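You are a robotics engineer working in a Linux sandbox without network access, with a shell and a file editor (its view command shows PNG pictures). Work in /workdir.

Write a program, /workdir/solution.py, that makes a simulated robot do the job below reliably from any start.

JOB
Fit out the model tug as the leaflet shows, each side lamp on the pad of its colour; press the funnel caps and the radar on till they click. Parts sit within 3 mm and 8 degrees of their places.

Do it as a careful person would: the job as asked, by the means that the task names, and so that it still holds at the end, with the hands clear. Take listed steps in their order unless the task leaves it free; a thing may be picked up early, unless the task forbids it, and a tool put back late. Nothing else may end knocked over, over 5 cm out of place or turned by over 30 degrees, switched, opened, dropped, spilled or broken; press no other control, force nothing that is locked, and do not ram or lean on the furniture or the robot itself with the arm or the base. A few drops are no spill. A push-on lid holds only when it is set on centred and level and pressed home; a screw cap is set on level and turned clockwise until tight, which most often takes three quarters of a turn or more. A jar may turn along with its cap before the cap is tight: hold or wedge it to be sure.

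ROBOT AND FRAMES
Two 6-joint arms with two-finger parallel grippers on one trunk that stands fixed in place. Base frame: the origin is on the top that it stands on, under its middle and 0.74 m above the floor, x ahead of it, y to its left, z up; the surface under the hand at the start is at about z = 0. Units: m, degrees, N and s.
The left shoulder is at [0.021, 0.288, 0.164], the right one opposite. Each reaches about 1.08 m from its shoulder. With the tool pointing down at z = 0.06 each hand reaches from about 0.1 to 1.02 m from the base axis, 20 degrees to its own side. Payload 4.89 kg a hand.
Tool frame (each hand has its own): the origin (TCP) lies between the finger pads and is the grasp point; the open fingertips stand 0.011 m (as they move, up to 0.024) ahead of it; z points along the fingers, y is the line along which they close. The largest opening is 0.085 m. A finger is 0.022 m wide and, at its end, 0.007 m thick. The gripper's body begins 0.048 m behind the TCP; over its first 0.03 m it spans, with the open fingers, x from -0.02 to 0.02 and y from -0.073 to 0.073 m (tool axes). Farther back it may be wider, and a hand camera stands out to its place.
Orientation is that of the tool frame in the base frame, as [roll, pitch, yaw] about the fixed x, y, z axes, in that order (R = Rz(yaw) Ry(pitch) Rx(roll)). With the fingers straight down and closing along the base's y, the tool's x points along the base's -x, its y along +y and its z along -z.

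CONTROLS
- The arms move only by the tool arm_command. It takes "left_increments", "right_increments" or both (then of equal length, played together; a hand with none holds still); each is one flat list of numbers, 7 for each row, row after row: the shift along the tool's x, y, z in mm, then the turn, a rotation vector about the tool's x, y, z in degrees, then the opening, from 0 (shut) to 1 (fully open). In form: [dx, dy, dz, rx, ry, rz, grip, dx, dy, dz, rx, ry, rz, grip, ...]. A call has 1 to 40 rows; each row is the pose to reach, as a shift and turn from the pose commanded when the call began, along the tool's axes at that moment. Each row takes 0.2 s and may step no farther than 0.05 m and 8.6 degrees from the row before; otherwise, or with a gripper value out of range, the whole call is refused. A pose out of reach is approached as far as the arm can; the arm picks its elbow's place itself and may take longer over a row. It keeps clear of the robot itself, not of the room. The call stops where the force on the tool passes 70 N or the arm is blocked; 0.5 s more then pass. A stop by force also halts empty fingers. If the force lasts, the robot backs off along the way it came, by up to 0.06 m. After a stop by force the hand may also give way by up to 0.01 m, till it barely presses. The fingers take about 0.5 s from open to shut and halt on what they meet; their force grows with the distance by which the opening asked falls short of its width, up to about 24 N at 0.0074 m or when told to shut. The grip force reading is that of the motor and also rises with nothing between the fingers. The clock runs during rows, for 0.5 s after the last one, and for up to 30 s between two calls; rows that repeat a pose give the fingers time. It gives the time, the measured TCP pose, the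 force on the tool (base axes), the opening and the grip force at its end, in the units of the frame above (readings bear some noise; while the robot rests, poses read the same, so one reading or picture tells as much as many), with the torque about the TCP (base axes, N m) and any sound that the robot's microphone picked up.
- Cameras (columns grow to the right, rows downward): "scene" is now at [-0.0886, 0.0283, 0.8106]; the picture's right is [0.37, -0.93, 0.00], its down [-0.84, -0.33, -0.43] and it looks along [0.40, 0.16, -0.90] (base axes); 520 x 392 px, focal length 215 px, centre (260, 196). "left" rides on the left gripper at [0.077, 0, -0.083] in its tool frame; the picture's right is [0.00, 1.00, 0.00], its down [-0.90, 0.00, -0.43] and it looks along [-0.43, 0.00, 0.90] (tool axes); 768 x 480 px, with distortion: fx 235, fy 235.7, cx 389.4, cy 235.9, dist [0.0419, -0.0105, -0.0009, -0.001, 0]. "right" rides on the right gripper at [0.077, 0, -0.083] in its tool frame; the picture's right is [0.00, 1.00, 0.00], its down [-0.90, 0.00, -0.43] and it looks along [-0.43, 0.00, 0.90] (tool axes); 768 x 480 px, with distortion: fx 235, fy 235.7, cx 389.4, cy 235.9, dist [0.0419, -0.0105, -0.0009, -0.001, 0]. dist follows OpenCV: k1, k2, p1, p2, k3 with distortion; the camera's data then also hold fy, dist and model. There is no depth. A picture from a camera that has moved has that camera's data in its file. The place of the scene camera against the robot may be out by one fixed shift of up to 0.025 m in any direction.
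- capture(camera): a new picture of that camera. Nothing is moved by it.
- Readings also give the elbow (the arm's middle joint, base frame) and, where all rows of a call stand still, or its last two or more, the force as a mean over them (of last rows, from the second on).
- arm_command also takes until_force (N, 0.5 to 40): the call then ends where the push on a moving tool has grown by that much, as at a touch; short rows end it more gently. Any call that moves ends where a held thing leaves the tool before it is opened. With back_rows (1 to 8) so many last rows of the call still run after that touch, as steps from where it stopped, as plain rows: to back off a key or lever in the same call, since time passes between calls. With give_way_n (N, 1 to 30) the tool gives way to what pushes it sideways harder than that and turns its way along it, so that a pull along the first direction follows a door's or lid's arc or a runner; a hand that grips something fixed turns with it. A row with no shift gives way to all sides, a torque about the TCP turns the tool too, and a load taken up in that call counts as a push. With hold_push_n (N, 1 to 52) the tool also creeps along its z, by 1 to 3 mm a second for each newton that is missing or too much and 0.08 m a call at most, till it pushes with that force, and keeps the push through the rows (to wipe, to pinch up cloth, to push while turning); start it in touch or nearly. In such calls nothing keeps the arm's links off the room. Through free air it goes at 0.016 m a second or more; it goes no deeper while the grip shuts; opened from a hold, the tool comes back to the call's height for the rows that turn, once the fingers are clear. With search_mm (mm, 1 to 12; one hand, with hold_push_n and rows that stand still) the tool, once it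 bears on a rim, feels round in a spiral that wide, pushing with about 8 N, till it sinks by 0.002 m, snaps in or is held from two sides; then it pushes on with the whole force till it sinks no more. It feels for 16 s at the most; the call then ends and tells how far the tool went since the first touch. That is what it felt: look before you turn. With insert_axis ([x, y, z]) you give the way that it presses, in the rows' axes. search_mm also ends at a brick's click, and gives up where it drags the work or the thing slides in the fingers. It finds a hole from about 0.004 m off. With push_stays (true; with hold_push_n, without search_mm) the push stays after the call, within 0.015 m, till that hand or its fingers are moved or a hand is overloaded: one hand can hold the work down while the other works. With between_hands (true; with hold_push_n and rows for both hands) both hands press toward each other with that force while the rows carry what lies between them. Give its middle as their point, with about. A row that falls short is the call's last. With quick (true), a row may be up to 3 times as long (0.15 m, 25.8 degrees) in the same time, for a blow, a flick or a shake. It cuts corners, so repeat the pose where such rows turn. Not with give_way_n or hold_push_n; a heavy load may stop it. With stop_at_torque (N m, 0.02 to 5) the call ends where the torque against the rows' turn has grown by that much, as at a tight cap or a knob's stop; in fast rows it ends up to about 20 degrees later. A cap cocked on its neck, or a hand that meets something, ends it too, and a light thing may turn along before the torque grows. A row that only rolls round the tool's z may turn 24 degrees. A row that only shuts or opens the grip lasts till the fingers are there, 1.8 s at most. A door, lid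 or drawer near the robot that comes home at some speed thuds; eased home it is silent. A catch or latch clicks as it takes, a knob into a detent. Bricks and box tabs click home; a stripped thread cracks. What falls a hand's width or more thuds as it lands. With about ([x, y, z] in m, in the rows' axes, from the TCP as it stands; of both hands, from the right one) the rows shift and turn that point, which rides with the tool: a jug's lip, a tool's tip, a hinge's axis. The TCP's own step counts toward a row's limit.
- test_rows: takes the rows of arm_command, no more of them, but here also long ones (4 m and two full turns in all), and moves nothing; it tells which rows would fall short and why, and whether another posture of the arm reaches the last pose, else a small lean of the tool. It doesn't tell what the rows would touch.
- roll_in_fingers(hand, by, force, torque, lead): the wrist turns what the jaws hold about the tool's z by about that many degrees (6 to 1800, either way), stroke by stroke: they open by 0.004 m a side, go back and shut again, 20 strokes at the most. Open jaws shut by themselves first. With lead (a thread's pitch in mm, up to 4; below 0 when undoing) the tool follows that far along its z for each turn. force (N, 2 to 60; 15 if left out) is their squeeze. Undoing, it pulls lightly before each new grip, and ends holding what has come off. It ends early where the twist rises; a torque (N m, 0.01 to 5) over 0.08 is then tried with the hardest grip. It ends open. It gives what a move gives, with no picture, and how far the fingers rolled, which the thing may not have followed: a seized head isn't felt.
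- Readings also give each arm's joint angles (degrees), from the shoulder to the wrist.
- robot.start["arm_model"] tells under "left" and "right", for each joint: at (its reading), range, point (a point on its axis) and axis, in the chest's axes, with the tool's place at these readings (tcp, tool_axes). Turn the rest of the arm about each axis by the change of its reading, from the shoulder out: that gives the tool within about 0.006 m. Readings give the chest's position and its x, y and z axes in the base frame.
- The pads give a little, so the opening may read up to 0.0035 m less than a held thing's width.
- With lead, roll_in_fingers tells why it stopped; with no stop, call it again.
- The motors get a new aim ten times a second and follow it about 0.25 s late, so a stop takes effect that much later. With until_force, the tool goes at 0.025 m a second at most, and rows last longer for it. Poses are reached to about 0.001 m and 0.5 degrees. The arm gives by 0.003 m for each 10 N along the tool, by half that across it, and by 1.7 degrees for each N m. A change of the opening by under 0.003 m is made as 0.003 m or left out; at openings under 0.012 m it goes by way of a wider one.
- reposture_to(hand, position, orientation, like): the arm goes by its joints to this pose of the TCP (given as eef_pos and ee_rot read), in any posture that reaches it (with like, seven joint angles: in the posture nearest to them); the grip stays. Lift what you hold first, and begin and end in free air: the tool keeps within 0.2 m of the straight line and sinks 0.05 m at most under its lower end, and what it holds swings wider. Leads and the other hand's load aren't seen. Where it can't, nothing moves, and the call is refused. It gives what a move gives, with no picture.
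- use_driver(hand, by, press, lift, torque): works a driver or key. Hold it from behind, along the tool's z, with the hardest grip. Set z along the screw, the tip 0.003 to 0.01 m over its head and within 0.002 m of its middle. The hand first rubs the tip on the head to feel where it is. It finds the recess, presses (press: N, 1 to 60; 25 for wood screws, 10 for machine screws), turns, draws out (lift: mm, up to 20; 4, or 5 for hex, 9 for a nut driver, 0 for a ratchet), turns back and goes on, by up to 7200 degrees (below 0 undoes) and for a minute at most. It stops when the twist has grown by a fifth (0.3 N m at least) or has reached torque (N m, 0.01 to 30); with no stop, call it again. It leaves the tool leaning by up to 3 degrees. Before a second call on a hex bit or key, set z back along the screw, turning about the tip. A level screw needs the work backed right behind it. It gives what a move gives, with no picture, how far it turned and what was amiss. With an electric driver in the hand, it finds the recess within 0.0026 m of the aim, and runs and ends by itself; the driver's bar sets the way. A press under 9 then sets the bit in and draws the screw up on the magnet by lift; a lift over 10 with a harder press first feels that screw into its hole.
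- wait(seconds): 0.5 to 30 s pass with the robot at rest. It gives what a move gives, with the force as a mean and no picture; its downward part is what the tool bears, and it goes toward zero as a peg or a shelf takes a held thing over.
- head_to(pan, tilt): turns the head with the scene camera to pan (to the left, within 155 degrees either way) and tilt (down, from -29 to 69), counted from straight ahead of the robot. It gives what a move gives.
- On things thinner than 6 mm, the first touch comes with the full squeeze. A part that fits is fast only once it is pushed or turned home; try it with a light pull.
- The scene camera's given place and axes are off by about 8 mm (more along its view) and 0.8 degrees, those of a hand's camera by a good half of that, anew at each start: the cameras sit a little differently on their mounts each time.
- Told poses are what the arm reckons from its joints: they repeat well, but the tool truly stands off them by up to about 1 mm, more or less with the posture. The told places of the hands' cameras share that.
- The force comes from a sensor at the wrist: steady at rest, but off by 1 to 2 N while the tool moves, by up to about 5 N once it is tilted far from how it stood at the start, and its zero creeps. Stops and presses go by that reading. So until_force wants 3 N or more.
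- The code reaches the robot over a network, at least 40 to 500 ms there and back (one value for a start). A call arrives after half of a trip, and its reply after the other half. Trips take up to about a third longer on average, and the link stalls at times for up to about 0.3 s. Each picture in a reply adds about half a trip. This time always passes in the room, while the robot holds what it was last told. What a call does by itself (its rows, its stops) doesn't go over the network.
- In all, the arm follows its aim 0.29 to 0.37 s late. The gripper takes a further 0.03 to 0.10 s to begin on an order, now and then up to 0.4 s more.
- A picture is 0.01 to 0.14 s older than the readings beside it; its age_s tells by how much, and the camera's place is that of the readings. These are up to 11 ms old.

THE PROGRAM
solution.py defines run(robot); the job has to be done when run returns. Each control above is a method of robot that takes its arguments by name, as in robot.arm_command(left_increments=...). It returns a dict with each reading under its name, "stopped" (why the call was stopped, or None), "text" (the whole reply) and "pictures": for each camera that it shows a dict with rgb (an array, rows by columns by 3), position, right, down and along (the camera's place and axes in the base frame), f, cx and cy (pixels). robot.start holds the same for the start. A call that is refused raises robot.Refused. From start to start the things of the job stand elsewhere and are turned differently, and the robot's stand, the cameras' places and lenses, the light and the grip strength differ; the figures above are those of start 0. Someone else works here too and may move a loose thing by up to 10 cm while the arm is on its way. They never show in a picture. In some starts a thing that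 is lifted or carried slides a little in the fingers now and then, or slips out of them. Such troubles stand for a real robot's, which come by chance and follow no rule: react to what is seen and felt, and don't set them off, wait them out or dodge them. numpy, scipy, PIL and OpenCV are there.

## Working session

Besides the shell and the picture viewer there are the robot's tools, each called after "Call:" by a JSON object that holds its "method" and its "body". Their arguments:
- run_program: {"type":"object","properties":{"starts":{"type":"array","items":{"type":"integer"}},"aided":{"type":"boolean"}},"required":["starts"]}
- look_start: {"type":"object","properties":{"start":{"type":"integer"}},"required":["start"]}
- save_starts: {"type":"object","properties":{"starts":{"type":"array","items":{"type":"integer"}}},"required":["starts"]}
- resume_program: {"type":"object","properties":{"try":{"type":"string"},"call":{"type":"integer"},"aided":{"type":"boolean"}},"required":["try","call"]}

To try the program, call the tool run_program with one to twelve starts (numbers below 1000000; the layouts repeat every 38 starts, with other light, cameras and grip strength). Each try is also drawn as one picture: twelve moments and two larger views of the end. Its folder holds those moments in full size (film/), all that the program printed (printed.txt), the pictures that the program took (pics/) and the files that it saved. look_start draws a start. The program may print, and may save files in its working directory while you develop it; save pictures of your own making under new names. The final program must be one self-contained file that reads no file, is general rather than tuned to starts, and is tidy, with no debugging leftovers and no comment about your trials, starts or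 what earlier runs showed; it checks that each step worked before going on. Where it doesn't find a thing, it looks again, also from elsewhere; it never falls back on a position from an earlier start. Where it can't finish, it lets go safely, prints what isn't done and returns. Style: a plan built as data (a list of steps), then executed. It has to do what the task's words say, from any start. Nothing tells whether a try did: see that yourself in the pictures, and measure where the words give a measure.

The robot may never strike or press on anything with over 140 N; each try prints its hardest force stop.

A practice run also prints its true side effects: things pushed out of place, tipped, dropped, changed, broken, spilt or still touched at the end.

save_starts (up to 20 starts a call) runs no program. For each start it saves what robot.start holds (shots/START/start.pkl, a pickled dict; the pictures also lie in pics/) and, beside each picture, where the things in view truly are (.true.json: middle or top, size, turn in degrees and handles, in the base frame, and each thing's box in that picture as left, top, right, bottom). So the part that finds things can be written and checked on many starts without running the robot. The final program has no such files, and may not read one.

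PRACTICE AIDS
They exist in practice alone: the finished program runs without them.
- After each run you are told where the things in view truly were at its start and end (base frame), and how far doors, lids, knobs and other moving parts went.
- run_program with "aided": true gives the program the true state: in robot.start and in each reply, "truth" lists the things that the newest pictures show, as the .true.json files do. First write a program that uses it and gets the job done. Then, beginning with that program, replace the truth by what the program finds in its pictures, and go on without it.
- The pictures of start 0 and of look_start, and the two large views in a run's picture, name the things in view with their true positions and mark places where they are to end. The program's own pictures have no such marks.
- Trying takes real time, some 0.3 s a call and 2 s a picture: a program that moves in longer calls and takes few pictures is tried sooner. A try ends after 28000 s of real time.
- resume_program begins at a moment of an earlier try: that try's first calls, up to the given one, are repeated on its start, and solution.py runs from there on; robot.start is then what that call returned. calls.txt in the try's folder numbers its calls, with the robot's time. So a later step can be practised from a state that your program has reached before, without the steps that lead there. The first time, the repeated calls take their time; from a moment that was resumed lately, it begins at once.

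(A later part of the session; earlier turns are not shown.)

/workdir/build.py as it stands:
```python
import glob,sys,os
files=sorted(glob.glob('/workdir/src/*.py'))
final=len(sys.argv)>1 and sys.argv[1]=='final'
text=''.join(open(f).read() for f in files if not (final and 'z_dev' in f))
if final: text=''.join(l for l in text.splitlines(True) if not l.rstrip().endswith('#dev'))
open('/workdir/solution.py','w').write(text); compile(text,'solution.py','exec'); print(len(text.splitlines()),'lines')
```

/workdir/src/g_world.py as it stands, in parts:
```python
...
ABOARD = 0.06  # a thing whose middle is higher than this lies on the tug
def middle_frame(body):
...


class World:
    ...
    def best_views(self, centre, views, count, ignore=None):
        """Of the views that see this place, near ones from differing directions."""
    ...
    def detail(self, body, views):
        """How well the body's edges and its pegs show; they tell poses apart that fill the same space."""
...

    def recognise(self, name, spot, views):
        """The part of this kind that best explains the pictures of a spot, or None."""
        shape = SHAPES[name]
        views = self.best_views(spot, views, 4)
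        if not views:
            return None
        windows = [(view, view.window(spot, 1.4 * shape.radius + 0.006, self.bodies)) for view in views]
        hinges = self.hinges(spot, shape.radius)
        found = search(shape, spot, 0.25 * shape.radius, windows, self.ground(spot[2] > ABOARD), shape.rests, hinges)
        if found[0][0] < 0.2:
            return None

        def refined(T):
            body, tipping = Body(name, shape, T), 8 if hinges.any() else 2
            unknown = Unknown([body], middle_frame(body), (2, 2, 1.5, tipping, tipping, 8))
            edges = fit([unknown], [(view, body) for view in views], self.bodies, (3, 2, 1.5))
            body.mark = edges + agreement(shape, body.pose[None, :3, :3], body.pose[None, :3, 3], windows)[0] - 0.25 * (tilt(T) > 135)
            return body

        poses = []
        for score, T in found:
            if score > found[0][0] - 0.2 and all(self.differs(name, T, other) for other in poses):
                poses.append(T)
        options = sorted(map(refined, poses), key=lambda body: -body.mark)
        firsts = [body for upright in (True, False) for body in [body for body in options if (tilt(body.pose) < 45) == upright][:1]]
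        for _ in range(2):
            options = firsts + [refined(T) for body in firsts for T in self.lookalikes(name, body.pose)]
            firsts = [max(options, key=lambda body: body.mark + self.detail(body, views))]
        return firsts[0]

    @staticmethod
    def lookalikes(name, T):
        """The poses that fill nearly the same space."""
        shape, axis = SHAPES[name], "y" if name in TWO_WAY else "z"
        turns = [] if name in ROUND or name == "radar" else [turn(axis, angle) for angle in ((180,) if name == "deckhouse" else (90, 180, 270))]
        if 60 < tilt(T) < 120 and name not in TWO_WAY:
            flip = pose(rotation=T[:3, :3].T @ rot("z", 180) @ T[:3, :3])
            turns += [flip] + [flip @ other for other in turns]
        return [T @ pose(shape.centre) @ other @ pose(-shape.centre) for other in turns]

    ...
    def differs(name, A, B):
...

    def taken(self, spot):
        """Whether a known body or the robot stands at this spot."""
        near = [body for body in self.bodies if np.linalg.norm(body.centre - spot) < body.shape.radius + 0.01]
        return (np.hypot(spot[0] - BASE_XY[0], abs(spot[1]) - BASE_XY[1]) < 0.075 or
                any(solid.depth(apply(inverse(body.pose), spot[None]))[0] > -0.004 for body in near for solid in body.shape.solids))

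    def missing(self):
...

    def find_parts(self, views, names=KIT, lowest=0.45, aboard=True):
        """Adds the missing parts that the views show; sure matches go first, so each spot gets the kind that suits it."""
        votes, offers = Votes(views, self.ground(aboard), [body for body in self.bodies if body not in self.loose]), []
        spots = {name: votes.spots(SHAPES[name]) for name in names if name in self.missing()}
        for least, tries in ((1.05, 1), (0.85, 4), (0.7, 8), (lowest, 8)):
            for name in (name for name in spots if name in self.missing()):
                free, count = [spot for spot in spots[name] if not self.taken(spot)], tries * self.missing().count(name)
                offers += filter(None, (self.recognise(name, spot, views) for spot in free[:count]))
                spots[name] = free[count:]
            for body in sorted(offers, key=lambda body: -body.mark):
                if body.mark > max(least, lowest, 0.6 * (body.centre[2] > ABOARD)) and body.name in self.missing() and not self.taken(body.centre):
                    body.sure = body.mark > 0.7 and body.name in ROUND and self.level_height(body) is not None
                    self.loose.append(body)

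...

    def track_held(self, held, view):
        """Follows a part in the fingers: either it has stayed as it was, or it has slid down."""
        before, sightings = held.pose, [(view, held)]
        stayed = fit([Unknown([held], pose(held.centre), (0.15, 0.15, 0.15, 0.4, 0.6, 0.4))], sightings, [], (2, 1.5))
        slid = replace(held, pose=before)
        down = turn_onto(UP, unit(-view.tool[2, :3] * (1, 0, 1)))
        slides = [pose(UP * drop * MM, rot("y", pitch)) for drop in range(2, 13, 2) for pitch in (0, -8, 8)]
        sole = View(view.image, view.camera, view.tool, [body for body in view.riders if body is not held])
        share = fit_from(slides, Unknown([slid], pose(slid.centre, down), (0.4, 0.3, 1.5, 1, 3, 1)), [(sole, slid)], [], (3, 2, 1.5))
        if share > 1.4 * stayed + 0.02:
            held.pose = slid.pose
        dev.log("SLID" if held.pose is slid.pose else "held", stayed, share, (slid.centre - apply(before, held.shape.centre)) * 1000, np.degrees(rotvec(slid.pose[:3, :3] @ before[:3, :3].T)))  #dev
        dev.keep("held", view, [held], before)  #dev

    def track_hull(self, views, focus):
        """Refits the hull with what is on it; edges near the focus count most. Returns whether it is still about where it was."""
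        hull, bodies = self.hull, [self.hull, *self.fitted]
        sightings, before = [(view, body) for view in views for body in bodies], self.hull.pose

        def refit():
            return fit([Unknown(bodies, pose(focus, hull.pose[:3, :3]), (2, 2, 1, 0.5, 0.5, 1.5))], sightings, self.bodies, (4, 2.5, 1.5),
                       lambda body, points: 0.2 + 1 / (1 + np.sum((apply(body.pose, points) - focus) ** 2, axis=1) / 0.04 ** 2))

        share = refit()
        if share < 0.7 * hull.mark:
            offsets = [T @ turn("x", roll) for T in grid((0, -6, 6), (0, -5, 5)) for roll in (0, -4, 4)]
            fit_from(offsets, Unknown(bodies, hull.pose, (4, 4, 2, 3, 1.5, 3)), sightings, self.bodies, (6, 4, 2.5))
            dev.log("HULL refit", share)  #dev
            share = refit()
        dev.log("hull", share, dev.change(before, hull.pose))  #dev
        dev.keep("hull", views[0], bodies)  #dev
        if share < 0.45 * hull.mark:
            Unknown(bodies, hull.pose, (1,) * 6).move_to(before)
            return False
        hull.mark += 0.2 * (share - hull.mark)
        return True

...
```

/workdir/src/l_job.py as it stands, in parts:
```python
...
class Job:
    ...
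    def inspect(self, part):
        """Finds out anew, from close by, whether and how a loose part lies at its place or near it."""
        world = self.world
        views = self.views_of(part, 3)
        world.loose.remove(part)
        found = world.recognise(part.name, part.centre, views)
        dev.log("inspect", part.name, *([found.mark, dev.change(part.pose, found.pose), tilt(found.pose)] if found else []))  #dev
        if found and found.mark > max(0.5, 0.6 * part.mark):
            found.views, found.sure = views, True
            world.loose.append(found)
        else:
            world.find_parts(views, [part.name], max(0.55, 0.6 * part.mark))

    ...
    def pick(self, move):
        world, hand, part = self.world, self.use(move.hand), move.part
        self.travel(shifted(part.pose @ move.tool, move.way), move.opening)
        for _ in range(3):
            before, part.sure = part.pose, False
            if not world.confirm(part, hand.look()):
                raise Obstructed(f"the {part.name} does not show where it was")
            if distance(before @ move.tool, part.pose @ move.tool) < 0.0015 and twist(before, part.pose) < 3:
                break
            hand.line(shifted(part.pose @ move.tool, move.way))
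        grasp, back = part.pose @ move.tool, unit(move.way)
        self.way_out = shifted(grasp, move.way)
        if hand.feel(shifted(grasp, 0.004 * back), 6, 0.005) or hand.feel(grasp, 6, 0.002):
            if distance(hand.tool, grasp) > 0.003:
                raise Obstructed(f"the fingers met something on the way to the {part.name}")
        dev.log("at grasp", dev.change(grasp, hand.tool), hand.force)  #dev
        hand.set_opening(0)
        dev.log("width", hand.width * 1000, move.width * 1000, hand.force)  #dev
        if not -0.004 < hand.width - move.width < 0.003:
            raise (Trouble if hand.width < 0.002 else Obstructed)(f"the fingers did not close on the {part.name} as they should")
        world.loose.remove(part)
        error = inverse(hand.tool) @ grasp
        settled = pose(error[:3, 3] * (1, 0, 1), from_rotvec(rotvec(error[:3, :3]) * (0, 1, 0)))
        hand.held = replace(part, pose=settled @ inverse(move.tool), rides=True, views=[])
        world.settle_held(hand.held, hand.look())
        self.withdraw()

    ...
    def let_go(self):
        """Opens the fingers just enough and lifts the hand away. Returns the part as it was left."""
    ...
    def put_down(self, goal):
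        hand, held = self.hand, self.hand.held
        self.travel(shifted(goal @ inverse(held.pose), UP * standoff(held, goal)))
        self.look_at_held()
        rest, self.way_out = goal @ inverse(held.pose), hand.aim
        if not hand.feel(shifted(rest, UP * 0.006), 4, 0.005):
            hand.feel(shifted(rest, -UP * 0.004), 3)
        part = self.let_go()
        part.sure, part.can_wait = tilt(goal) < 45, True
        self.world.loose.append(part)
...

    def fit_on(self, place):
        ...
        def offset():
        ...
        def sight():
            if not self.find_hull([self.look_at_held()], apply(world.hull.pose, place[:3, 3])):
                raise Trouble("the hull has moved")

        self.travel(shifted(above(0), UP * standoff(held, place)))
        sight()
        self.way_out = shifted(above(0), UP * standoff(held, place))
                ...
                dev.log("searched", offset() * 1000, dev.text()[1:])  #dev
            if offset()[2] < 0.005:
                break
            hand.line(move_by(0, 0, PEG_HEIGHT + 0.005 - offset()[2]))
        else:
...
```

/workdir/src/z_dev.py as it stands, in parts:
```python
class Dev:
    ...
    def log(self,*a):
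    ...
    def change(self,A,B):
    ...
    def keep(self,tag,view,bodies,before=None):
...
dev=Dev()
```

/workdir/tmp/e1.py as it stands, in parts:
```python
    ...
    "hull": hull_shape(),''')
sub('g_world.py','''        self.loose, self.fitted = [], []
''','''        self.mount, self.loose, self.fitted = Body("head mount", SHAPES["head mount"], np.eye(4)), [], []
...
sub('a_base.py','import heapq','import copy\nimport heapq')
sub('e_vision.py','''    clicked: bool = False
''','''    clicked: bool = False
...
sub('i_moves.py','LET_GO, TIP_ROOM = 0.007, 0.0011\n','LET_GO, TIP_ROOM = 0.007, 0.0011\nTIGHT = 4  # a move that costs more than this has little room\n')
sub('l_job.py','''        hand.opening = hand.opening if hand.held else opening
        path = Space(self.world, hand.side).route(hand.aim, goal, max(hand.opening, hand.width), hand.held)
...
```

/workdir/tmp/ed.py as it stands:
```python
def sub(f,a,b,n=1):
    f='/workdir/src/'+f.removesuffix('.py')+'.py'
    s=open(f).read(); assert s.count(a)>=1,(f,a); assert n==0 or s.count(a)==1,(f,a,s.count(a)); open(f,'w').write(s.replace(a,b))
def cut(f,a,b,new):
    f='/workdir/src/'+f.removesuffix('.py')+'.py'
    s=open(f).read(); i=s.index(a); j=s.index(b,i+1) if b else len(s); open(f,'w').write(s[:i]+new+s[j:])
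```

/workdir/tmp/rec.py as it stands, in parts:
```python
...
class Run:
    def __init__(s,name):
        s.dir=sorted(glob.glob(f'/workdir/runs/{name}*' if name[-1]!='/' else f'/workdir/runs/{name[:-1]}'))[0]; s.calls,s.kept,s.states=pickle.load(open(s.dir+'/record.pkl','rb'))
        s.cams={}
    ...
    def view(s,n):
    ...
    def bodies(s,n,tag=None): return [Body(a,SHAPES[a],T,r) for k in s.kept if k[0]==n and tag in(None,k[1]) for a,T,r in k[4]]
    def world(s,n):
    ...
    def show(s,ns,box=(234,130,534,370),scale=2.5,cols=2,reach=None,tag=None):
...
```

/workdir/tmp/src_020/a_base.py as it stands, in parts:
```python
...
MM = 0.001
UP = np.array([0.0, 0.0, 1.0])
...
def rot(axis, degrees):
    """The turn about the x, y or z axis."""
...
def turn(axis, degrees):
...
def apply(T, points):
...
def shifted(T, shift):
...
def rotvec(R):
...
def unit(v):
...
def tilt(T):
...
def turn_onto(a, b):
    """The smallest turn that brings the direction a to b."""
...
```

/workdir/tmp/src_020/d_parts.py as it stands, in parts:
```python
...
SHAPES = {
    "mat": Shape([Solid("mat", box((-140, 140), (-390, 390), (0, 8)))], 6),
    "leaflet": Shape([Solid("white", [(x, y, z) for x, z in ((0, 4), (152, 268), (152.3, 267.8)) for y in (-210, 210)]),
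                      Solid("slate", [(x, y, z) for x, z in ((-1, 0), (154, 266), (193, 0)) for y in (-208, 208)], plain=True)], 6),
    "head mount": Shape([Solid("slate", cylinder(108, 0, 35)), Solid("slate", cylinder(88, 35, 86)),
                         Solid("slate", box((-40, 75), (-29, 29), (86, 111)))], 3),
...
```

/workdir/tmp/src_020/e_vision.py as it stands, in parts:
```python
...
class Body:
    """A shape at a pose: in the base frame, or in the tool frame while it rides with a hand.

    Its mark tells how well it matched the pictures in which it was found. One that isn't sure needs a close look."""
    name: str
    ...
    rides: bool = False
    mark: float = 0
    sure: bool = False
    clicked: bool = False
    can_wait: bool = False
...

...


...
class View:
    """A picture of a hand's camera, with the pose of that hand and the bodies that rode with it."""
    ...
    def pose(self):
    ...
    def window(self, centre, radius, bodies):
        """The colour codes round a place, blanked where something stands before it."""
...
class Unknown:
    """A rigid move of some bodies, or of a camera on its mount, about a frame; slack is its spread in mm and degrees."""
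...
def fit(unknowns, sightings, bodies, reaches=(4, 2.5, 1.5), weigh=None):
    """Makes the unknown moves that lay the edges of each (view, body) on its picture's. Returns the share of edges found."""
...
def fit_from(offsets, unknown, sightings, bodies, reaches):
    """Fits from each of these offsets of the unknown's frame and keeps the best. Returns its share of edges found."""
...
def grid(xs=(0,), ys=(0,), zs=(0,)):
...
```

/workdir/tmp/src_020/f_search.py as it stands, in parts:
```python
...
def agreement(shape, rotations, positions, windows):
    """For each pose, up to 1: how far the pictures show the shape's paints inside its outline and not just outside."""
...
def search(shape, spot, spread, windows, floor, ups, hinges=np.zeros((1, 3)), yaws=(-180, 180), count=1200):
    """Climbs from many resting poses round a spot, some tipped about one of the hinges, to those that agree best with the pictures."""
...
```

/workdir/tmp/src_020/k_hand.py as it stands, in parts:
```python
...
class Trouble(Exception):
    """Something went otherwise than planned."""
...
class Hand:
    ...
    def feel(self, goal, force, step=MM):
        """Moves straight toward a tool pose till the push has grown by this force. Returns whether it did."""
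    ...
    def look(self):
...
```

```bash
cd /workdir; export OMP_NUM_THREADS=1; cat > tmp/e.py <<'E'
exec(open('/workdir/tmp/ed.py').read())
cut('g_world.py','    def recognise(','    @staticmethod\n    def lookalikes','''    def recognise(self, name, spot, views, tries=3):
        """The part of this kind that best explains the pictures of a spot, or None. The search is repeated while few edges match."""
        shape, views, best = SHAPES[name], self.best_views(spot, views, 4), []
        windows = [(view, view.window(spot, 1.4 * shape.radius + 0.006, self.bodies)) for view in views]
        hinges, ground = self.hinges(spot, shape.radius), self.ground(spot[2] > ABOARD)

        def refined(T):
            body, tipping = Body(name, shape, T), 8 if hinges.any() else 2
            unknown = Unknown([body], middle_frame(body), (2, 2, 1.5, tipping, tipping, 8))
            body.edges = fit([unknown], [(view, body) for view in views], self.bodies, (3, 2, 1.5))
            body.mark = body.edges + agreement(shape, body.pose[None, :3, :3], body.pose[None, :3, 3], windows)[0] - 0.25 * (tilt(T) > 135)
            return body

        for _ in range(tries if views else 0):
            found, poses = search(shape, spot, 0.25 * shape.radius, windows, ground, shape.rests, hinges), []
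            if found[0][0] < 0.2:
                break
            for score, T in found:
                if score > found[0][0] - 0.2 and all(self.differs(name, T, other) for other in poses):
                    poses.append(T)
            options = sorted(map(refined, poses), key=lambda body: -body.mark - 2 * body.edges)
            best += [body for upright in (True, False) for body in [body for body in options if (tilt(body.pose) < 45) == upright][:1]]
            for _ in range(2):
                options = best + [refined(T) for body in best for T in self.lookalikes(name, body.pose)]
                best = [max(options, key=lambda body: body.mark + self.detail(body, views))]
            if best[0].edges > 0.15 or best[0].mark < 0.4:
                break
        return best[0] if best else None

''')
sub('g_world.py','for body in sorted(offers, key=lambda body: -body.mark):','for body in sorted(offers, key=lambda body: -body.mark - 2 * body.edges):')
sub('g_world.py','BASE_XY[1]) < 0.075 or','BASE_XY[1]) < 0.088 or')
sub('e_vision.py','''    Its mark tells how well it matched the pictures in which it was found. One that isn't sure needs a close look."""''','''    Its mark tells how well it matched the pictures in which it was found, edges what share of its edges they showed.
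    One that isn't sure needs a close look."""''')
sub('e_vision.py','''    mark: float = 0
''','''    mark: float = 0
    edges: float = 0
''')
sub('l_job.py','world.recognise(part.name, part.centre, views)','world.recognise(part.name, part.centre, views, 8)')
sub('l_job.py','[found.mark, dev.change','[found.mark, found.edges, dev.change')
E
python3 tmp/e.py; python3 build.py; cat > tmp/surv.py <<'E'
exec(open('tmp/rec.py').read())
for d in sys.argv[1:]:
    R=Run(d+'/'); n0=R.states[0]['n']; ns=[n for n in range(1,n0+1) if R.calls[n][0]=='capture']; V=[R.view(n) for n in ns[2:]]; W=R.world(n0); old=W.loose; W.loose=[]
    t=time.time(); W.find_parts(V,aboard=False)
    print(d[-3:],round(time.time()-t),'missing',W.missing(),[f'{b.name} {b.mark:.2f} {b.edges:.2f} t{tilt(b.pose):.0f} {(b.centre*1000).round()}' for b in W.loose if b.edges<.15 or min(np.linalg.norm(o.centre-b.centre) for o in old if o.name==b.name)>.003],flush=True)
E
(python3 tmp/surv.py 021_start{191,220,212,221} > tmp/a.txt 2>&1 &  python3 tmp/surv.py 020_start{149,130} 021_start{222,213} > tmp/b.txt 2>&1; wait); cat tmp/a.txt tmp/b.txt; tmp/lg.sh 021_start216 330 470 | grep -A12 -B6 "sits funnel cap" | head -60
```

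```text
2053 lines
191 33 missing [] ['winch 0.74 0.20 t1 [361. 362.  23.]']
220 55 missing [] ['winch 0.61 0.05 t7 [415. 424.  24.]']
212 30 missing [] ['work boat 0.46 0.38 t88 [168.   3.  31.]', 'winch 0.69 0.04 t96 [274. 392.  22.]']
221 29 missing [] ['wheelhouse 0.69 0.17 t8 [430. 459.  24.]']
149 27 missing [] ['winch 0.85 0.20 t1 [474. 431.  24.]']
130 54 missing [] ['wheelhouse 0.47 0.08 t7 [240. 462.  25.]', 'winch 0.48 0.07 t103 [437. 222.  22.]']
222 33 missing [] []
213 33 missing [] []
330 601s move funnel cap final right at [ 482. -339.   11.] w23 tilt39 lean27>12 sure=False cost0.6
336 613s inspect funnel cap 0.94 [0.0 -0.7 1.2 -0.3 -2.3 145.3] 37.06
336 613s move funnel cap final right at [ 482. -339.   13.] w23 tilt37 lean25>12 sure=True cost0.6
346 632s SLID 0.06 0.10 [0.7 -0.1 5.1] [-0.1 8.0 0.0]
351 641s lowered [-0.2 0.6 -3.1]
354 645s sits funnel cap -0.32 0.03 [0.2 0.2 -0.1 -0.0 0.0 -0.1] []
361 659s sits funnel cap -0.04 0.03 [-0.4 0.4 0.5 0.1 0.0 1.4] []
367 670s inspect funnel cap 0.28 [-8.6 -13.0 17.3 45.1 51.2 64.9] 64.16
367 670s move funnel cap final left at [13. 96.  8.] w23 tilt1 lean12>12 sure=True cost0.7
385 710s lowered [-0.7 -0.5 1.3]
388 714s sits funnel cap 0.74 0.30 [-0.0 -0.4 0.3 -0.0 0.2 0.1] []
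392 724s REPLY stopped in row 18 (left hand): the force on the tool changed by as much as was asked; the commanded pose now lies on the row's line, as far along as the tool got ['heard: snap
392 724s pressed 32 [-0.5 -0.2 -0.4 0.1 -0.1 -0.0] True
393 726s move roof final left at [439. 344.  18.] w58 tilt0 lean0>0 sure=False cost0.0
399 737s inspect roof 1.24 [0.3 -0.3 0.4 0.1 0.1 -0.0] 0.17
399 737s move roof final left at [439. 345.  19.] w58 tilt0 lean0>0 sure=True cost0.0
415 766s lowered [-0.4 -0.3 0.2]
418 770s sits roof 1.12 0.37 [-0.3 -0.0 0.5 -0.2 0.2 0.1] [223.1 93.5 123.7 72.8]
418 770s move searchlight final left at [ 333. -330.   21.] w14 tilt0 lean0>0 sure=False cost0.3
424 782s inspect searchlight 1.07 [-0.7 -0.0 0.3 -0.1 1.2 -1.3] 1.20
424 782s move searchlight final left at [ 334. -330.   22.] w14 tilt1 lean1>0 sure=True cost0.3
438 808s lowered [0.3 0.3 -1.0]
441 812s sits searchlight 0.87 0.33 [0.1 0.1 0.0 -0.0 0.3 -0.1] [167.6 69.5 82.9 74.8]
```

```bash
cd /workdir; export OMP_NUM_THREADS=1; cat > tmp/t.py <<'E'
exec(open('tmp/rec.py').read())
R=Run('021_start216'); print([(k[0],k[1]) for k in R.kept if 336<k[0]<355]); print(''.join(l for l in open(R.dir+'/log.txt') if 336<int(l.split()[0])<353))
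R.show([k[0] for k in R.kept if 336<k[0]<355 and k[1] in('held','confirm')],box=(290,190,490,350),scale=3,cols=3)
E
python3 tmp/t.py
```

```text
[(339, 'confirm'), (343, 'held'), (346, 'held'), (346, 'hull'), (348, 'held'), (348, 'hull'), (354, 'hull'), (354, 'sits')]
339 620s confirm 1.13 0.94 [-0.0 -0.0 -0.1 -0.4 -0.1 1.1]
341 624s at grasp [1.0 -1.5 -0.6 0.7 0.9 0.1] [1.2 -0.1 1.1]
342 625s width 22.80 22.80 [0.8 0.0 1.5]
343 625s settled 0.20 [-0.9 0.0 -0.2] [-0.4 -1.2 0.0]
346 632s SLID 0.06 0.10 [0.7 -0.1 5.1] [-0.1 8.0 0.0]
346 632s hull 0.22 [-0.4 0.8 -0.1 0.5 0.1 -0.0]
348 634s held 0.04 0.05 [0.4 0.0 0.9] [-0.0 -7.5 -0.0]
348 634s hull 0.20 [0.0 -0.0 -0.1 -0.1 -0.0 0.0]
349 636s lined up [-0.5 -0.3 11.8]
351 641s lowered [-0.2 0.6 -3.1]
```

View /workdir/tmp/o.png

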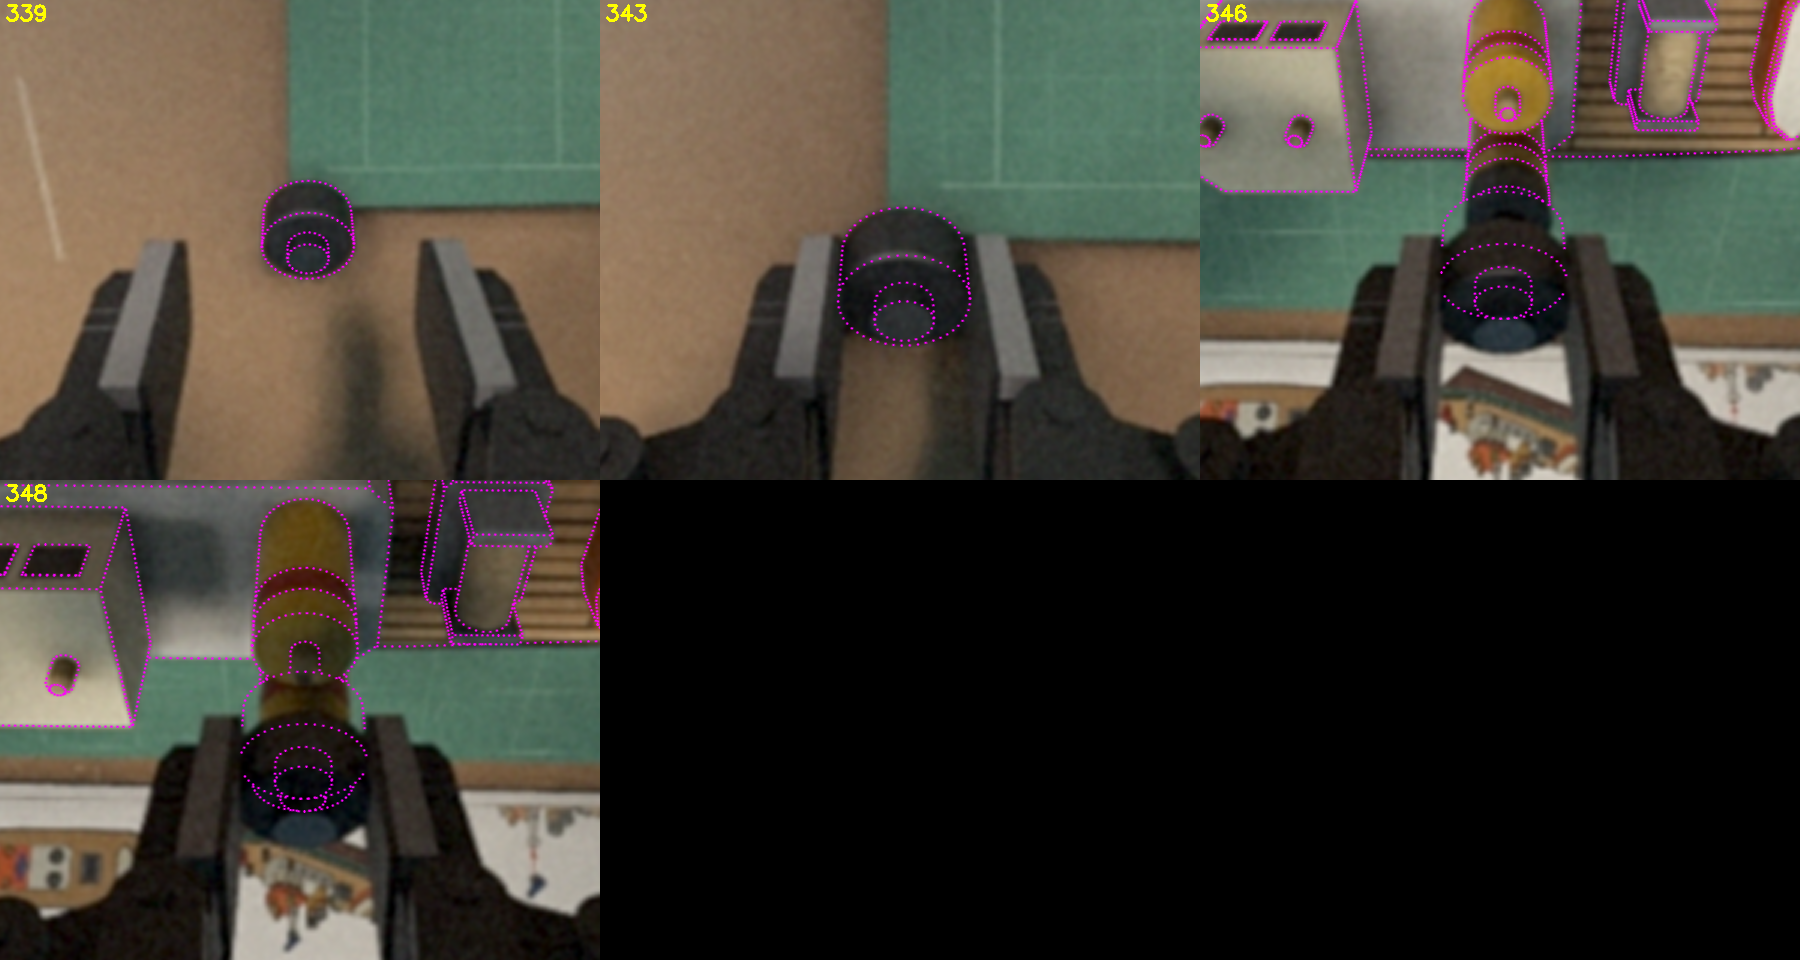

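```bash
cd /workdir; export OMP_NUM_THREADS=1; cat > tmp/t.py <<'E'
exec(open('tmp/rec.py').read())
import re
def wide(v,held):
    out=[]
    sole=View(v.image,v.camera,v.tool,v.riders[:1])
    for x,z,p in itertools.product(range(-6,7,2),range(-6,13,2),(0,-10,10,-20,20)):
        b=replace(held); c=b.centre; b.pose=pose(c+np.array([x,0,z])*MM,rot('y',p))@pose(-c)@b.pose
        s=fit([Unknown([b],pose(b.centre),(1,.3,1,1,4,1))],[(sole,b)],[],(3,2,1.5))
        out.append((s,np.r_[(b.centre-c)*1000,np.degrees(rotvec(b.pose[:3,:3]@held.pose[:3,:3].T))]))
    out.sort(key=lambda o:-o[0]); return out[0]
for d in sorted(glob.glob('runs/02[01]*')):
    if not os.path.exists(d+'/record.pkl'): continue
    L=[l.split() for l in open(d+'/log.txt')]; R=None; n0=None; seen=None
    for l in L:
        if l[2]=='settled': s0=float(l[3]); n0=int(l[0])
        if l[2] in('held','SLID') and (float(l[3])<.5*s0 or l[2]=='SLID') and seen!=n0:
            seen=n0; R=R or Run(os.path.basename(d)+'/'); n=int(l[0]); h=R.bodies(n0,'held')[0]; v=R.view(n); w=wide(v,h)
            print(d[-3:],n,h.name,s0,' '.join(l[2:]),'| wide %.2f'%w[0],w[1].round(1),'down',(-v.tool[2,:3]).round(2),flush=True)
E
timeout 550 python3 tmp/t.py
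```

```text
125 447 searchlight 0.22 held 0.09 0.09 [-0.3 -0.0 0.6] [-0.0 0.2 -0.0] | wide 0.12 [ -7.1  -0.    1.4  -0.  -23.9   0. ] down [-0.21 -0.    0.98]
128 300 funnel cap 0.21 SLID 0.11 0.19 [-0.2 0.0 0.9] [0.0 1.5 -0.0] | wide 0.20 [-0.8 -0.   1.6  0.1  1.3  0. ] down [-0.02  0.    1.  ]
128 354 roof 0.26 SLID 0.11 0.34 [-0.5 0.0 3.3] [-0.0 2.5 0.1] | wide 0.34 [-0.6  0.   3.4 -0.   2.5  0.1] down [-0.01  0.01  1.  ]
128 380 searchlight 0.11 SLID 0.08 0.17 [-0.1 -0.1 0.2] [0.0 -3.5 -0.0] | wide 0.18 [ 0.  -0.  -0.   0.1 -4.6  0. ] down [0.21 0.01 0.98]
130 377 wheelhouse 0.32 held 0.15 0.08 [0.9 0.1 1.7] [-0.5 9.6 0.0] | wide 0.16 [-0.2  0.   0.3 -0.1  0.3  0. ] down [ 0.44 -0.    0.9 ]
130 576 radar 0.11 SLID 0.15 0.38 [-0.7 0.0 0.4] [-2.3 2.6 2.7] | wide 0.39 [ 0.2  0.1 -0.8 -2.   2.8  2.9] down [-0.82 -0.01  0.57]
133 90 bollard 0.23 held 0.10 0.06 [-0.0 0.1 1.5] [-0.1 -1.1 -0.0] | wide 0.15 [ 3.6 -0.1 -4.5 -0.1 -5.9 -0. ] down [0.03 0.02 1.  ]
138 108 bollard 0.23 SLID 0.15 0.26 [0.2 0.0 1.1] [-0.1 0.1 0.0] | wide 0.26 [ 0.8  0.   0.4 -0.4 -7.7  0. ] down [ 0.22 -0.01  0.98]
138 207 winch 0.14 SLID 0.09 0.18 [0.6 0.1 1.2] [0.2 -1.0 0.1] | wide 0.18 [ 0.8  0.2  0.9  0.2 -0.4  0.1] down [ 0.23 -0.01  0.97]
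138 380 roof 0.39 SLID 0.12 0.35 [-0.2 -0.0 2.0] [0.1 2.2 0.2] | wide 0.35 [-0.1 -0.   1.9  0.1  2.2  0.2] down [0.   0.02 1.  ]
141 72 bollard 0.11 SLID 0.03 0.21 [-0.4 0.0 2.9] [0.0 0.2 -0.0] | wide 0.22 [ 0.1 -0.   2.4 -0.   0.6 -0. ] down [-0.2   0.    0.98]
141 165 bollard 0.33 held 0.15 0.17 [-0.1 0.0 0.3] [0.1 1.3 -0.0] | wide 0.18 [-4.7 -0.   5.2  0.  -2.3  0. ] down [0.01 0.01 1.  ]
141 250 work boat 0.3 SLID 0.05 0.16 [-0.5 -0.0 5.5] [-0.3 9.5 0.0] | wide 0.28 [-4.  -0.   5.9 -0.6  6.3 -0.2] down [-0.01 -0.01  1.  ]
141 648 radar 0.23 held 0.10 0.13 [-0.3 -0.1 1.3] [0.1 6.8 -0.0] | wide 0.15 [-3.2 -0.1  4.1  0.1  1.7 -0.2] down [-0.01 -0.01  1.  ]
148 71 bollard 0.06 SLID 0.04 0.25 [-0.0 -0.1 1.2] [0.0 -0.9 0.0] | wide 0.26 [-4.2 -0.1  5.5 -0.  -4.9 -0. ] down [ 0.01 -0.01  1.  ]
148 571 radar 0.29 SLID 0.03 0.29 [-0.5 -0.1 2.8] [0.5 0.8 -0.5] | wide 0.36 [-1.8 -0.1  4.6  0.4  0.9 -0.6] down [-0.01  0.01  1.  ]
191 91 bollard 0.22 held 0.10 0.12 [-0.3 -0.1 0.5] [0.2 6.4 -0.0] | wide 0.14 [ 1.8 -0.2 -2.1  0.2  0.2 -0. ] down [ 0.02 -0.01  1.  ]
200 107 bollard 0.23 held 0.10 0.08 [-0.1 0.0 1.1] [0.1 6.2 -0.0] | wide 0.13 [-0.9 -0.   0.9  0.   0.8  0. ] down [0.04 0.04 1.  ]
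200 181 winch 0.19 SLID 0.05 0.20 [0.4 -0.1 3.5] [-0.2 0.3 -0.3] | wide 0.20 [ 0.5 -0.2  3.5 -0.2  0.3 -0.2] down [0.02 0.05 1.  ]
200 239 funnel 0.25 SLID 0.15 0.24 [-0.6 0.0 2.1] [0.3 -0.1 0.1] | wide 0.24 [-0.5  0.   2.   0.2 -0.1  0.1] down [-0.15 -0.02  0.99]
200 327 funnel cap 0.26 SLID 0.02 0.08 [-0.2 0.1 0.4] [0.2 7.7 -0.1] | wide 0.24 [-1.9  0.1  0.3  0.1 -0.9  0. ] down [0.2  0.05 0.98]
200 494 radar 0.28 SLID 0.14 0.24 [-0.7 0.1 0.6] [0.5 4.1 -0.5] | wide 0.31 [-1.9  0.2  2.2  0.7  3.3 -0.3] down [-0.01  0.    1.  ]
200 529 radar 0.27 held 0.12 0.18 [-0.3 -0.1 0.8] [-0.7 0.6 0.6] | wide 0.24 [-5.  -0.1  7.2 -0.5  7.7 -0. ] down [-0.    0.05  1.  ]
205 250 funnel 0.11 SLID 0.10 0.24 [-1.7 0.1 1.3] [-0.0 0.9 -0.0] | wide 0.23 [-1.5  0.1  1.   0.   0.9 -0. ] down [-0.75 -0.01  0.66]
205 420 green lamp 0.17 held 0.08 0.08 [-0.1 0.2 1.1] [-0.2 -2.1 0.0] | wide 0.13 [-5.9  0.1  8.2 -0.2  9.2  0. ] down [0.11 0.02 0.99]
212 156 bollard 0.29 held 0.14 0.15 [-0.1 0.1 0.4] [0.0 0.3 0.0] | wide 0.18 [-6.   0.1  6.2  0.  -6.9  0. ] down [-0.02 -0.01  1.  ]
212 375 funnel cap 0.25 held 0.12 0.17 [-0.2 0.0 0.9] [0.1 1.6 0.0] | wide 0.19 [-0.7  0.1  1.6 -0.   1.3  0. ] down [-0.01  0.02  1.  ]
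212 464 searchlight 0.1 SLID 0.11 0.18 [-0.1 -0.0 0.2] [-0.2 -2.8 0.0] | wide 0.18 [-0.7  0.   1.2 -0.1 -3.5 -0. ] down [0.21 0.   0.98]
213 91 bollard 0.24 held 0.08 0.05 [0.5 -0.0 10.5] [0.1 -7.6 0.0] | wide 0.09 [ 2.7  0.  -3.3  0.1 -7.2 -0. ] down [0.05 0.12 0.99]
216 346 funnel cap 0.2 SLID 0.06 0.10 [0.7 -0.1 5.1] [-0.1 8.0 0.0] | wide 0.25 [-0.7  0.  -2.5 -0.   5.5  0. ] down [0.15 0.02 0.99]
218 438 searchlight 0.11 SLID 0.15 0.23 [-1.4 -0.1 0.9] [-0.2 -0.4 0.0] | wide 0.26 [ 0.4 -0.2 -1.6 -0.5  0.8 -0. ] down [-0.83  0.    0.56]
220 105 bollard 0.25 held 0.12 0.18 [-0.1 -0.1 0.6] [-0.1 1.9 -0.0] | wide 0.17 [-2.6 -0.1  3.4  0.   0.3 -0. ] down [0.01 0.01 1.  ]
220 502 green lamp 0.21 held 0.07 0.11 [-0.2 0.1 0.8] [0.0 1.6 -0.0] | wide 0.13 [-1.5 -0.   2.4  0.   2.2 -0. ] down [-0.    0.02  1.  ]
220 518 red lamp 0.16 held 0.07 0.10 [-0.2 0.1 1.3] [-0.1 5.7 0.0] | wide 0.11 [-3.1 -0.   4.5 -0.   2.5 -0. ] down [-0.    0.02  1.  ]
220 597 radar 0.22 SLID 0.20 0.37 [0.0 0.1 -1.3] [0.2 -7.9 -0.1] | wide 0.38 [ 0.1  0.1 -1.5  0.2 -8.4 -0.1] down [-0.13 -0.01  0.99]
221 508 radar 0.35 SLID 0.03 0.32 [-1.0 0.1 3.7] [-0.6 1.4 0.6] | wide 0.39 [-2.9  0.1  5.9 -0.3 -1.   0.8] down [-0.04  0.01  1.  ]
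222 215 capstan 0.15 SLID 0.13 0.23 [0.5 0.1 0.6] [-0.6 -3.0 0.5] | wide 0.25 [ 1.2  0.1 -0.6 -0.8 -3.9  0.6] down [0.57 0.01 0.82]
```

```bash
cd /workdir; grep -H -E " (lowered|searched|pushed) " runs/0{18,20,21}*/log.txt | sed 's/runs.//; s/.log.txt//; s/[][]//g' | awk '{if ($6<-1.3 || ($6>1.6)) print}' | cut -c1-90; grep -h " lowered " runs/0{18,20,21}*/log.txt | wc -l
```

```text
018_start0:212 406s lowered -0.3 -0.6 8.1
018_start0:372 740s lowered -0.0 -0.7 1.8
018_start0:568 1110s lowered 0.9 0.3 2.4
018_start13:385 802s lowered 0.2 -0.2 1.7
018_start13:386 804s pushed 0.5 1.0 -1.5
018_start2:222 433s lowered 0.4 -1.3 2.1
018_start2:345 655s lowered -0.4 0.4 4.8
018_start2:346 657s pushed -0.4 0.1 4.6
018_start20:256 544s lowered 0.2 0.0 7.9
018_start20:260 550s lowered -0.1 -0.1 7.7
018_start20:349 725s lowered 0.1 0.2 1.7
018_start20:402 826s lowered 0.3 0.2 6.4
018_start25:354 697s lowered 0.1 -0.1 1.8
018_start25:355 700s pushed -0.3 -0.1 1.7
018_start25:519 1061s lowered 0.5 0.6 1.7
018_start3:562 1149s lowered 0.7 0.3 1.8
018_start8:355 741s lowered 0.2 0.0 7.1
018_start9:192 429s lowered -0.3 0.1 1.9
018_start9:241 534s lowered -1.2 -0.5 2.4
018_start9:242 536s pushed -1.2 -0.5 2.3
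020_start128:152 266s lowered 0.6 0.1 7.7
020_start128:180 311s lowered 0.3 0.0 8.2
020_start128:185 316s lowered 0.8 0.4 9.0
020_start128:270 465s lowered -0.1 0.5 7.9
020_start128:521 914s lowered 0.5 0.6 1.7
020_start130:411 877s lowered -0.1 0.4 1.7
020_start132:183 380s lowered -0.1 0.0 7.0
020_start132:509 1093s lowered -1.1 0.7 2.2
020_start133:152 275s lowered -0.2 -0.1 7.5
020_start133:330 598s lowered -0.5 -0.8 7.0
020_start135:254 541s lowered 0.2 -0.1 8.1
020_start135:259 548s lowered -0.1 -0.1 8.2
020_start135:337 704s lowered -0.6 0.1 1.8
020_start138:212 430s lowered -0.5 0.6 10.5
020_start138:217 436s lowered 0.3 -1.5 9.4
020_start141:255 509s lowered -0.4 0.2 11.5
020_start141:260 515s lowered -0.0 -0.0 11.2
020_start143:326 677s lowered 0.6 -0.6 1.8
020_start148:372 685s lowered 0.1 0.4 2.1
020_start148:373 687s pushed -0.4 1.1 1.9
020_start150:379 775s lowered -0.2 0.3 5.9
020_start150:529 1061s lowered -0.1 0.2 8.3
020_start150:534 1068s lowered -0.2 0.1 8.2
020_start150:535 1071s searched -0.9 -0.1 -1.7 'stopped in row 2 (left hand): it sank and 
021_start191:165 425s lowered 0.7 -0.0 8.3
021_start191:238 604s lowered -0.5 0.2 7.6
021_start191:381 924s lowered -0.3 0.9 1.9
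021_start200:61 129s lowered 0.5 -1.3 -1.6
021_start200:244 439s lowered 0.1 0.6 7.5
021_start205:199 358s lowered 0.1 0.7 8.6
021_start212:378 710s lowered 0.7 -0.6 1.9
021_start212:379 712s pushed 0.5 -0.5 1.8
021_start212:415 782s lowered 0.5 0.2 1.7
021_start212:469 879s lowered 0.3 0.6 8.6
021_start212:474 885s lowered 0.2 -0.4 8.8
021_start212:607 1172s lowered 1.0 0.2 3.2
021_start212:608 1175s pushed 0.9 -0.4 2.1
021_start216:195 358s lowered 0.0 0.1 8.2
021_start216:298 546s lowered -0.3 0.4 7.8
021_start216:321 583s lowered -0.1 0.5 1.7
021_start216:351 641s lowered -0.2 0.6 -3.1
021_start218:89 198s lowered -0.4 0.1 6.1
021_start218:93 205s lowered -0.4 -0.7 -1.4
021_start218:234 485s lowered 0.0 -0.4 7.8
021_start218:238 491s lowered 0.3 -0.1 7.8
021_start220:424 860s lowered -0.8 0.6 6.4
021_start221:209 425s lowered -0.2 -0.1 8.2
021_start222:286 552s lowered -0.0 -0.1 2.0
021_start222:314 603s lowered 0.1 -0.2 7.7
021_start222:431 808s lowered -0.1 -0.1 1.7
021_start222:540 1008s lowered 0.1 0.7 8.6
021_start222:607 1138s lowered 0.7 0.8 1.7
636
```

```bash
cd /workdir; export OMP_NUM_THREADS=1; cat > tmp/e.py <<'E'
exec(open('/workdir/tmp/ed.py').read())
sub('g_world.py','for body in sorted(offers, key=lambda body: -body.mark - 2 * body.edges):','for body in sorted(offers, key=lambda body: -body.mark - 2 * min(body.edges, 0.15)):')
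cut('g_world.py','    def track_held(','    def track_hull','''    def track_held(self, held, view):
        """Follows a part in the fingers. One that has stayed or slid straight down is still sure; one that was shoved aside is not."""
        before, down = held.pose, turn_onto(UP, unit(-view.tool[2, :3] * (1, 0, 1)))
        sole = View(view.image, view.camera, view.tool, [body for body in view.riders if body is not held])

        def moved_by(shifts, slack):
            moved = replace(held, pose=before)
            offsets = [T @ turn("y", pitch) for T in shifts for pitch in (0, -8, 8)]
            return fit_from(offsets, Unknown([moved], pose(moved.centre, down), slack), [(sole, moved)], [], (3, 2, 1.5)), moved.pose

        share = fit([Unknown([held], pose(held.centre), (0.15, 0.15, 0.15, 0.4, 0.6, 0.4))], [(view, held)], [], (2, 1.5))
        slid = moved_by(grid(zs=range(2, 13, 2)), (0.4, 0.3, 1.5, 1, 3, 1))
        dev.log("SLID" if slid[0] > 1.4 * share + 0.02 else "held", share, slid[0], dev.change(pose(apply(before, held.shape.centre), before[:3, :3]), pose(apply(slid[1], held.shape.centre), slid[1][:3, :3])))  #dev
        if slid[0] > 1.4 * share + 0.02:
            share, held.pose = slid
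        if share < 0.17:
            shoved = moved_by(grid(xs=(-6, -4, -2, 2, 4, 6)), (1.5, 0.3, 0.4, 1, 3, 1))
            if shoved[0] > 1.5 * share + 0.05:
                held.pose, held.sure = shoved[1], False
                dev.log("SHOVED", shoved[0], dev.change(before, shoved[1]))  #dev
        dev.keep("held", view, [held], before)  #dev

''')
sub('l_job.py','rides=True, views=[])','rides=True, sure=True, views=[])')
sub('l_job.py','''            hand.feel(shifted(rest, -UP * 0.004), 3)
        part = self.let_go()
        part.sure, part.can_wait = tilt(goal) < 45, True''','''            hand.feel(shifted(rest, -UP * 0.008), 3)
        part = self.let_go()
        part.sure, part.can_wait = part.sure and tilt(goal) < 45, True''')
sub('l_job.py','''                raise Trouble("the hull has moved")
''','''                raise Trouble("the hull has moved")
            if not held.sure:
                raise Trouble(f"the {held.name} has shifted in the fingers")
''')
sub('l_job.py','''            if offset()[2] < 0.005:
                break
''','''            held.sure = offset()[2] > -0.0025 or hand.clicked
            if held.sure and offset()[2] < 0.005:
                break
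''')
E
python3 tmp/e.py; python3 build.py; cat > tmp/t.py <<'E'
exec(open('tmp/rec.py').read())
tot=0
for d in sorted(glob.glob('runs/02[01]*')):
    if not os.path.exists(d+'/record.pkl'): continue
    R=Run(os.path.basename(d)+'/'); L=[l.split() for l in open(d+'/log.txt')]
    for l in L:
        if l[2] in('held','SLID') and max(float(l[3]),float(l[4])*(l[2]=='SLID'))<.19:
            n=int(l[0]); k=[k for k in R.kept if k[0]==n and k[1]=='held'][0]; v=R.view(n); h=v.riders[1]; h.pose=k[5]; h.sure=True; World().track_held(h,v); tot+=1
            if not h.sure: print(d[-3:],n,h.name,l[2:5],dev.change(k[5],h.pose).round(1))
print(tot)
E
timeout 550 python3 tmp/t.py; (timeout 500 python3 tmp/plan2.py 021_start213 021_start220 > tmp/a.txt 2>&1 &  timeout 500 python3 tmp/plan2.py 17 7 14 37 > tmp/b.txt 2>&1; wait); cat tmp/a.txt tmp/b.txt
```

```text
2064 lines
135 805 funnel cap ['held', '0.08', '0.11'] [-0.   0.1 -1.2 -1.1 -0.2  0. ]
141 252 work boat ['held', '0.11', '0.15'] [ 0.  -4.   0.1 -2.9 -0.1  0.1]
141 257 work boat ['held', '0.11', '0.13'] [-0.1 -3.7  0.1 -2.2  0.1  0.1]
148 116 bollard ['held', '0.08', '0.09'] [ 0.5 -0.3  0.8 -1.2 -0.3  0. ]
200 327 funnel cap ['SLID', '0.02', '0.08'] [-0.4  2.   0.1  0.6  0.  -0. ]
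200 329 funnel cap ['held', '0.09', '0.08'] [-0.7  4.1  0.   8.8  1.4 -0. ]
212 566 radar ['held', '0.14', '0.20'] [ 1.2 -0.2 -1.4 -1.7 -8.5 -1.6]
331
021_start213 23s 
021_start220 31s wheelhouse*[l w49 t12 l45>55 c5.5 3s]
Traceback (most recent call last):
  File "/workdir/tmp/plan2.py", line 34, in <module>
    t00=time.time(); out=simulate(world(n)); print(n,f'{time.time()-t00:.0f}s',' '.join(out),flush=True)
                                  ~~~~~^^^
  File "/workdir/tmp/plan2.py", line 5, in world
    for name,T in pickle.load(open(f'tmp/w/all{n}.pkl','rb')):
                              ~~~~^^^^^^^^^^^^^^^^^^^^^^^^^^
FileNotFoundError: [Errno 2] No such file or directory: 'tmp/w/all17.pkl'
```

```bash
cd /workdir; cat > tmp/e.py <<'E'
exec(open('/workdir/tmp/ed.py').read())
sub('g_world.py','''                held.pose, held.sure = shoved[1], False
''','''                held.pose = shoved[1]
                held.sure &= np.linalg.norm(held.centre - apply(before, held.shape.centre)) < 0.0012
''')
E
python3 tmp/e.py; python3 build.py
```

```text
2065 lines
```

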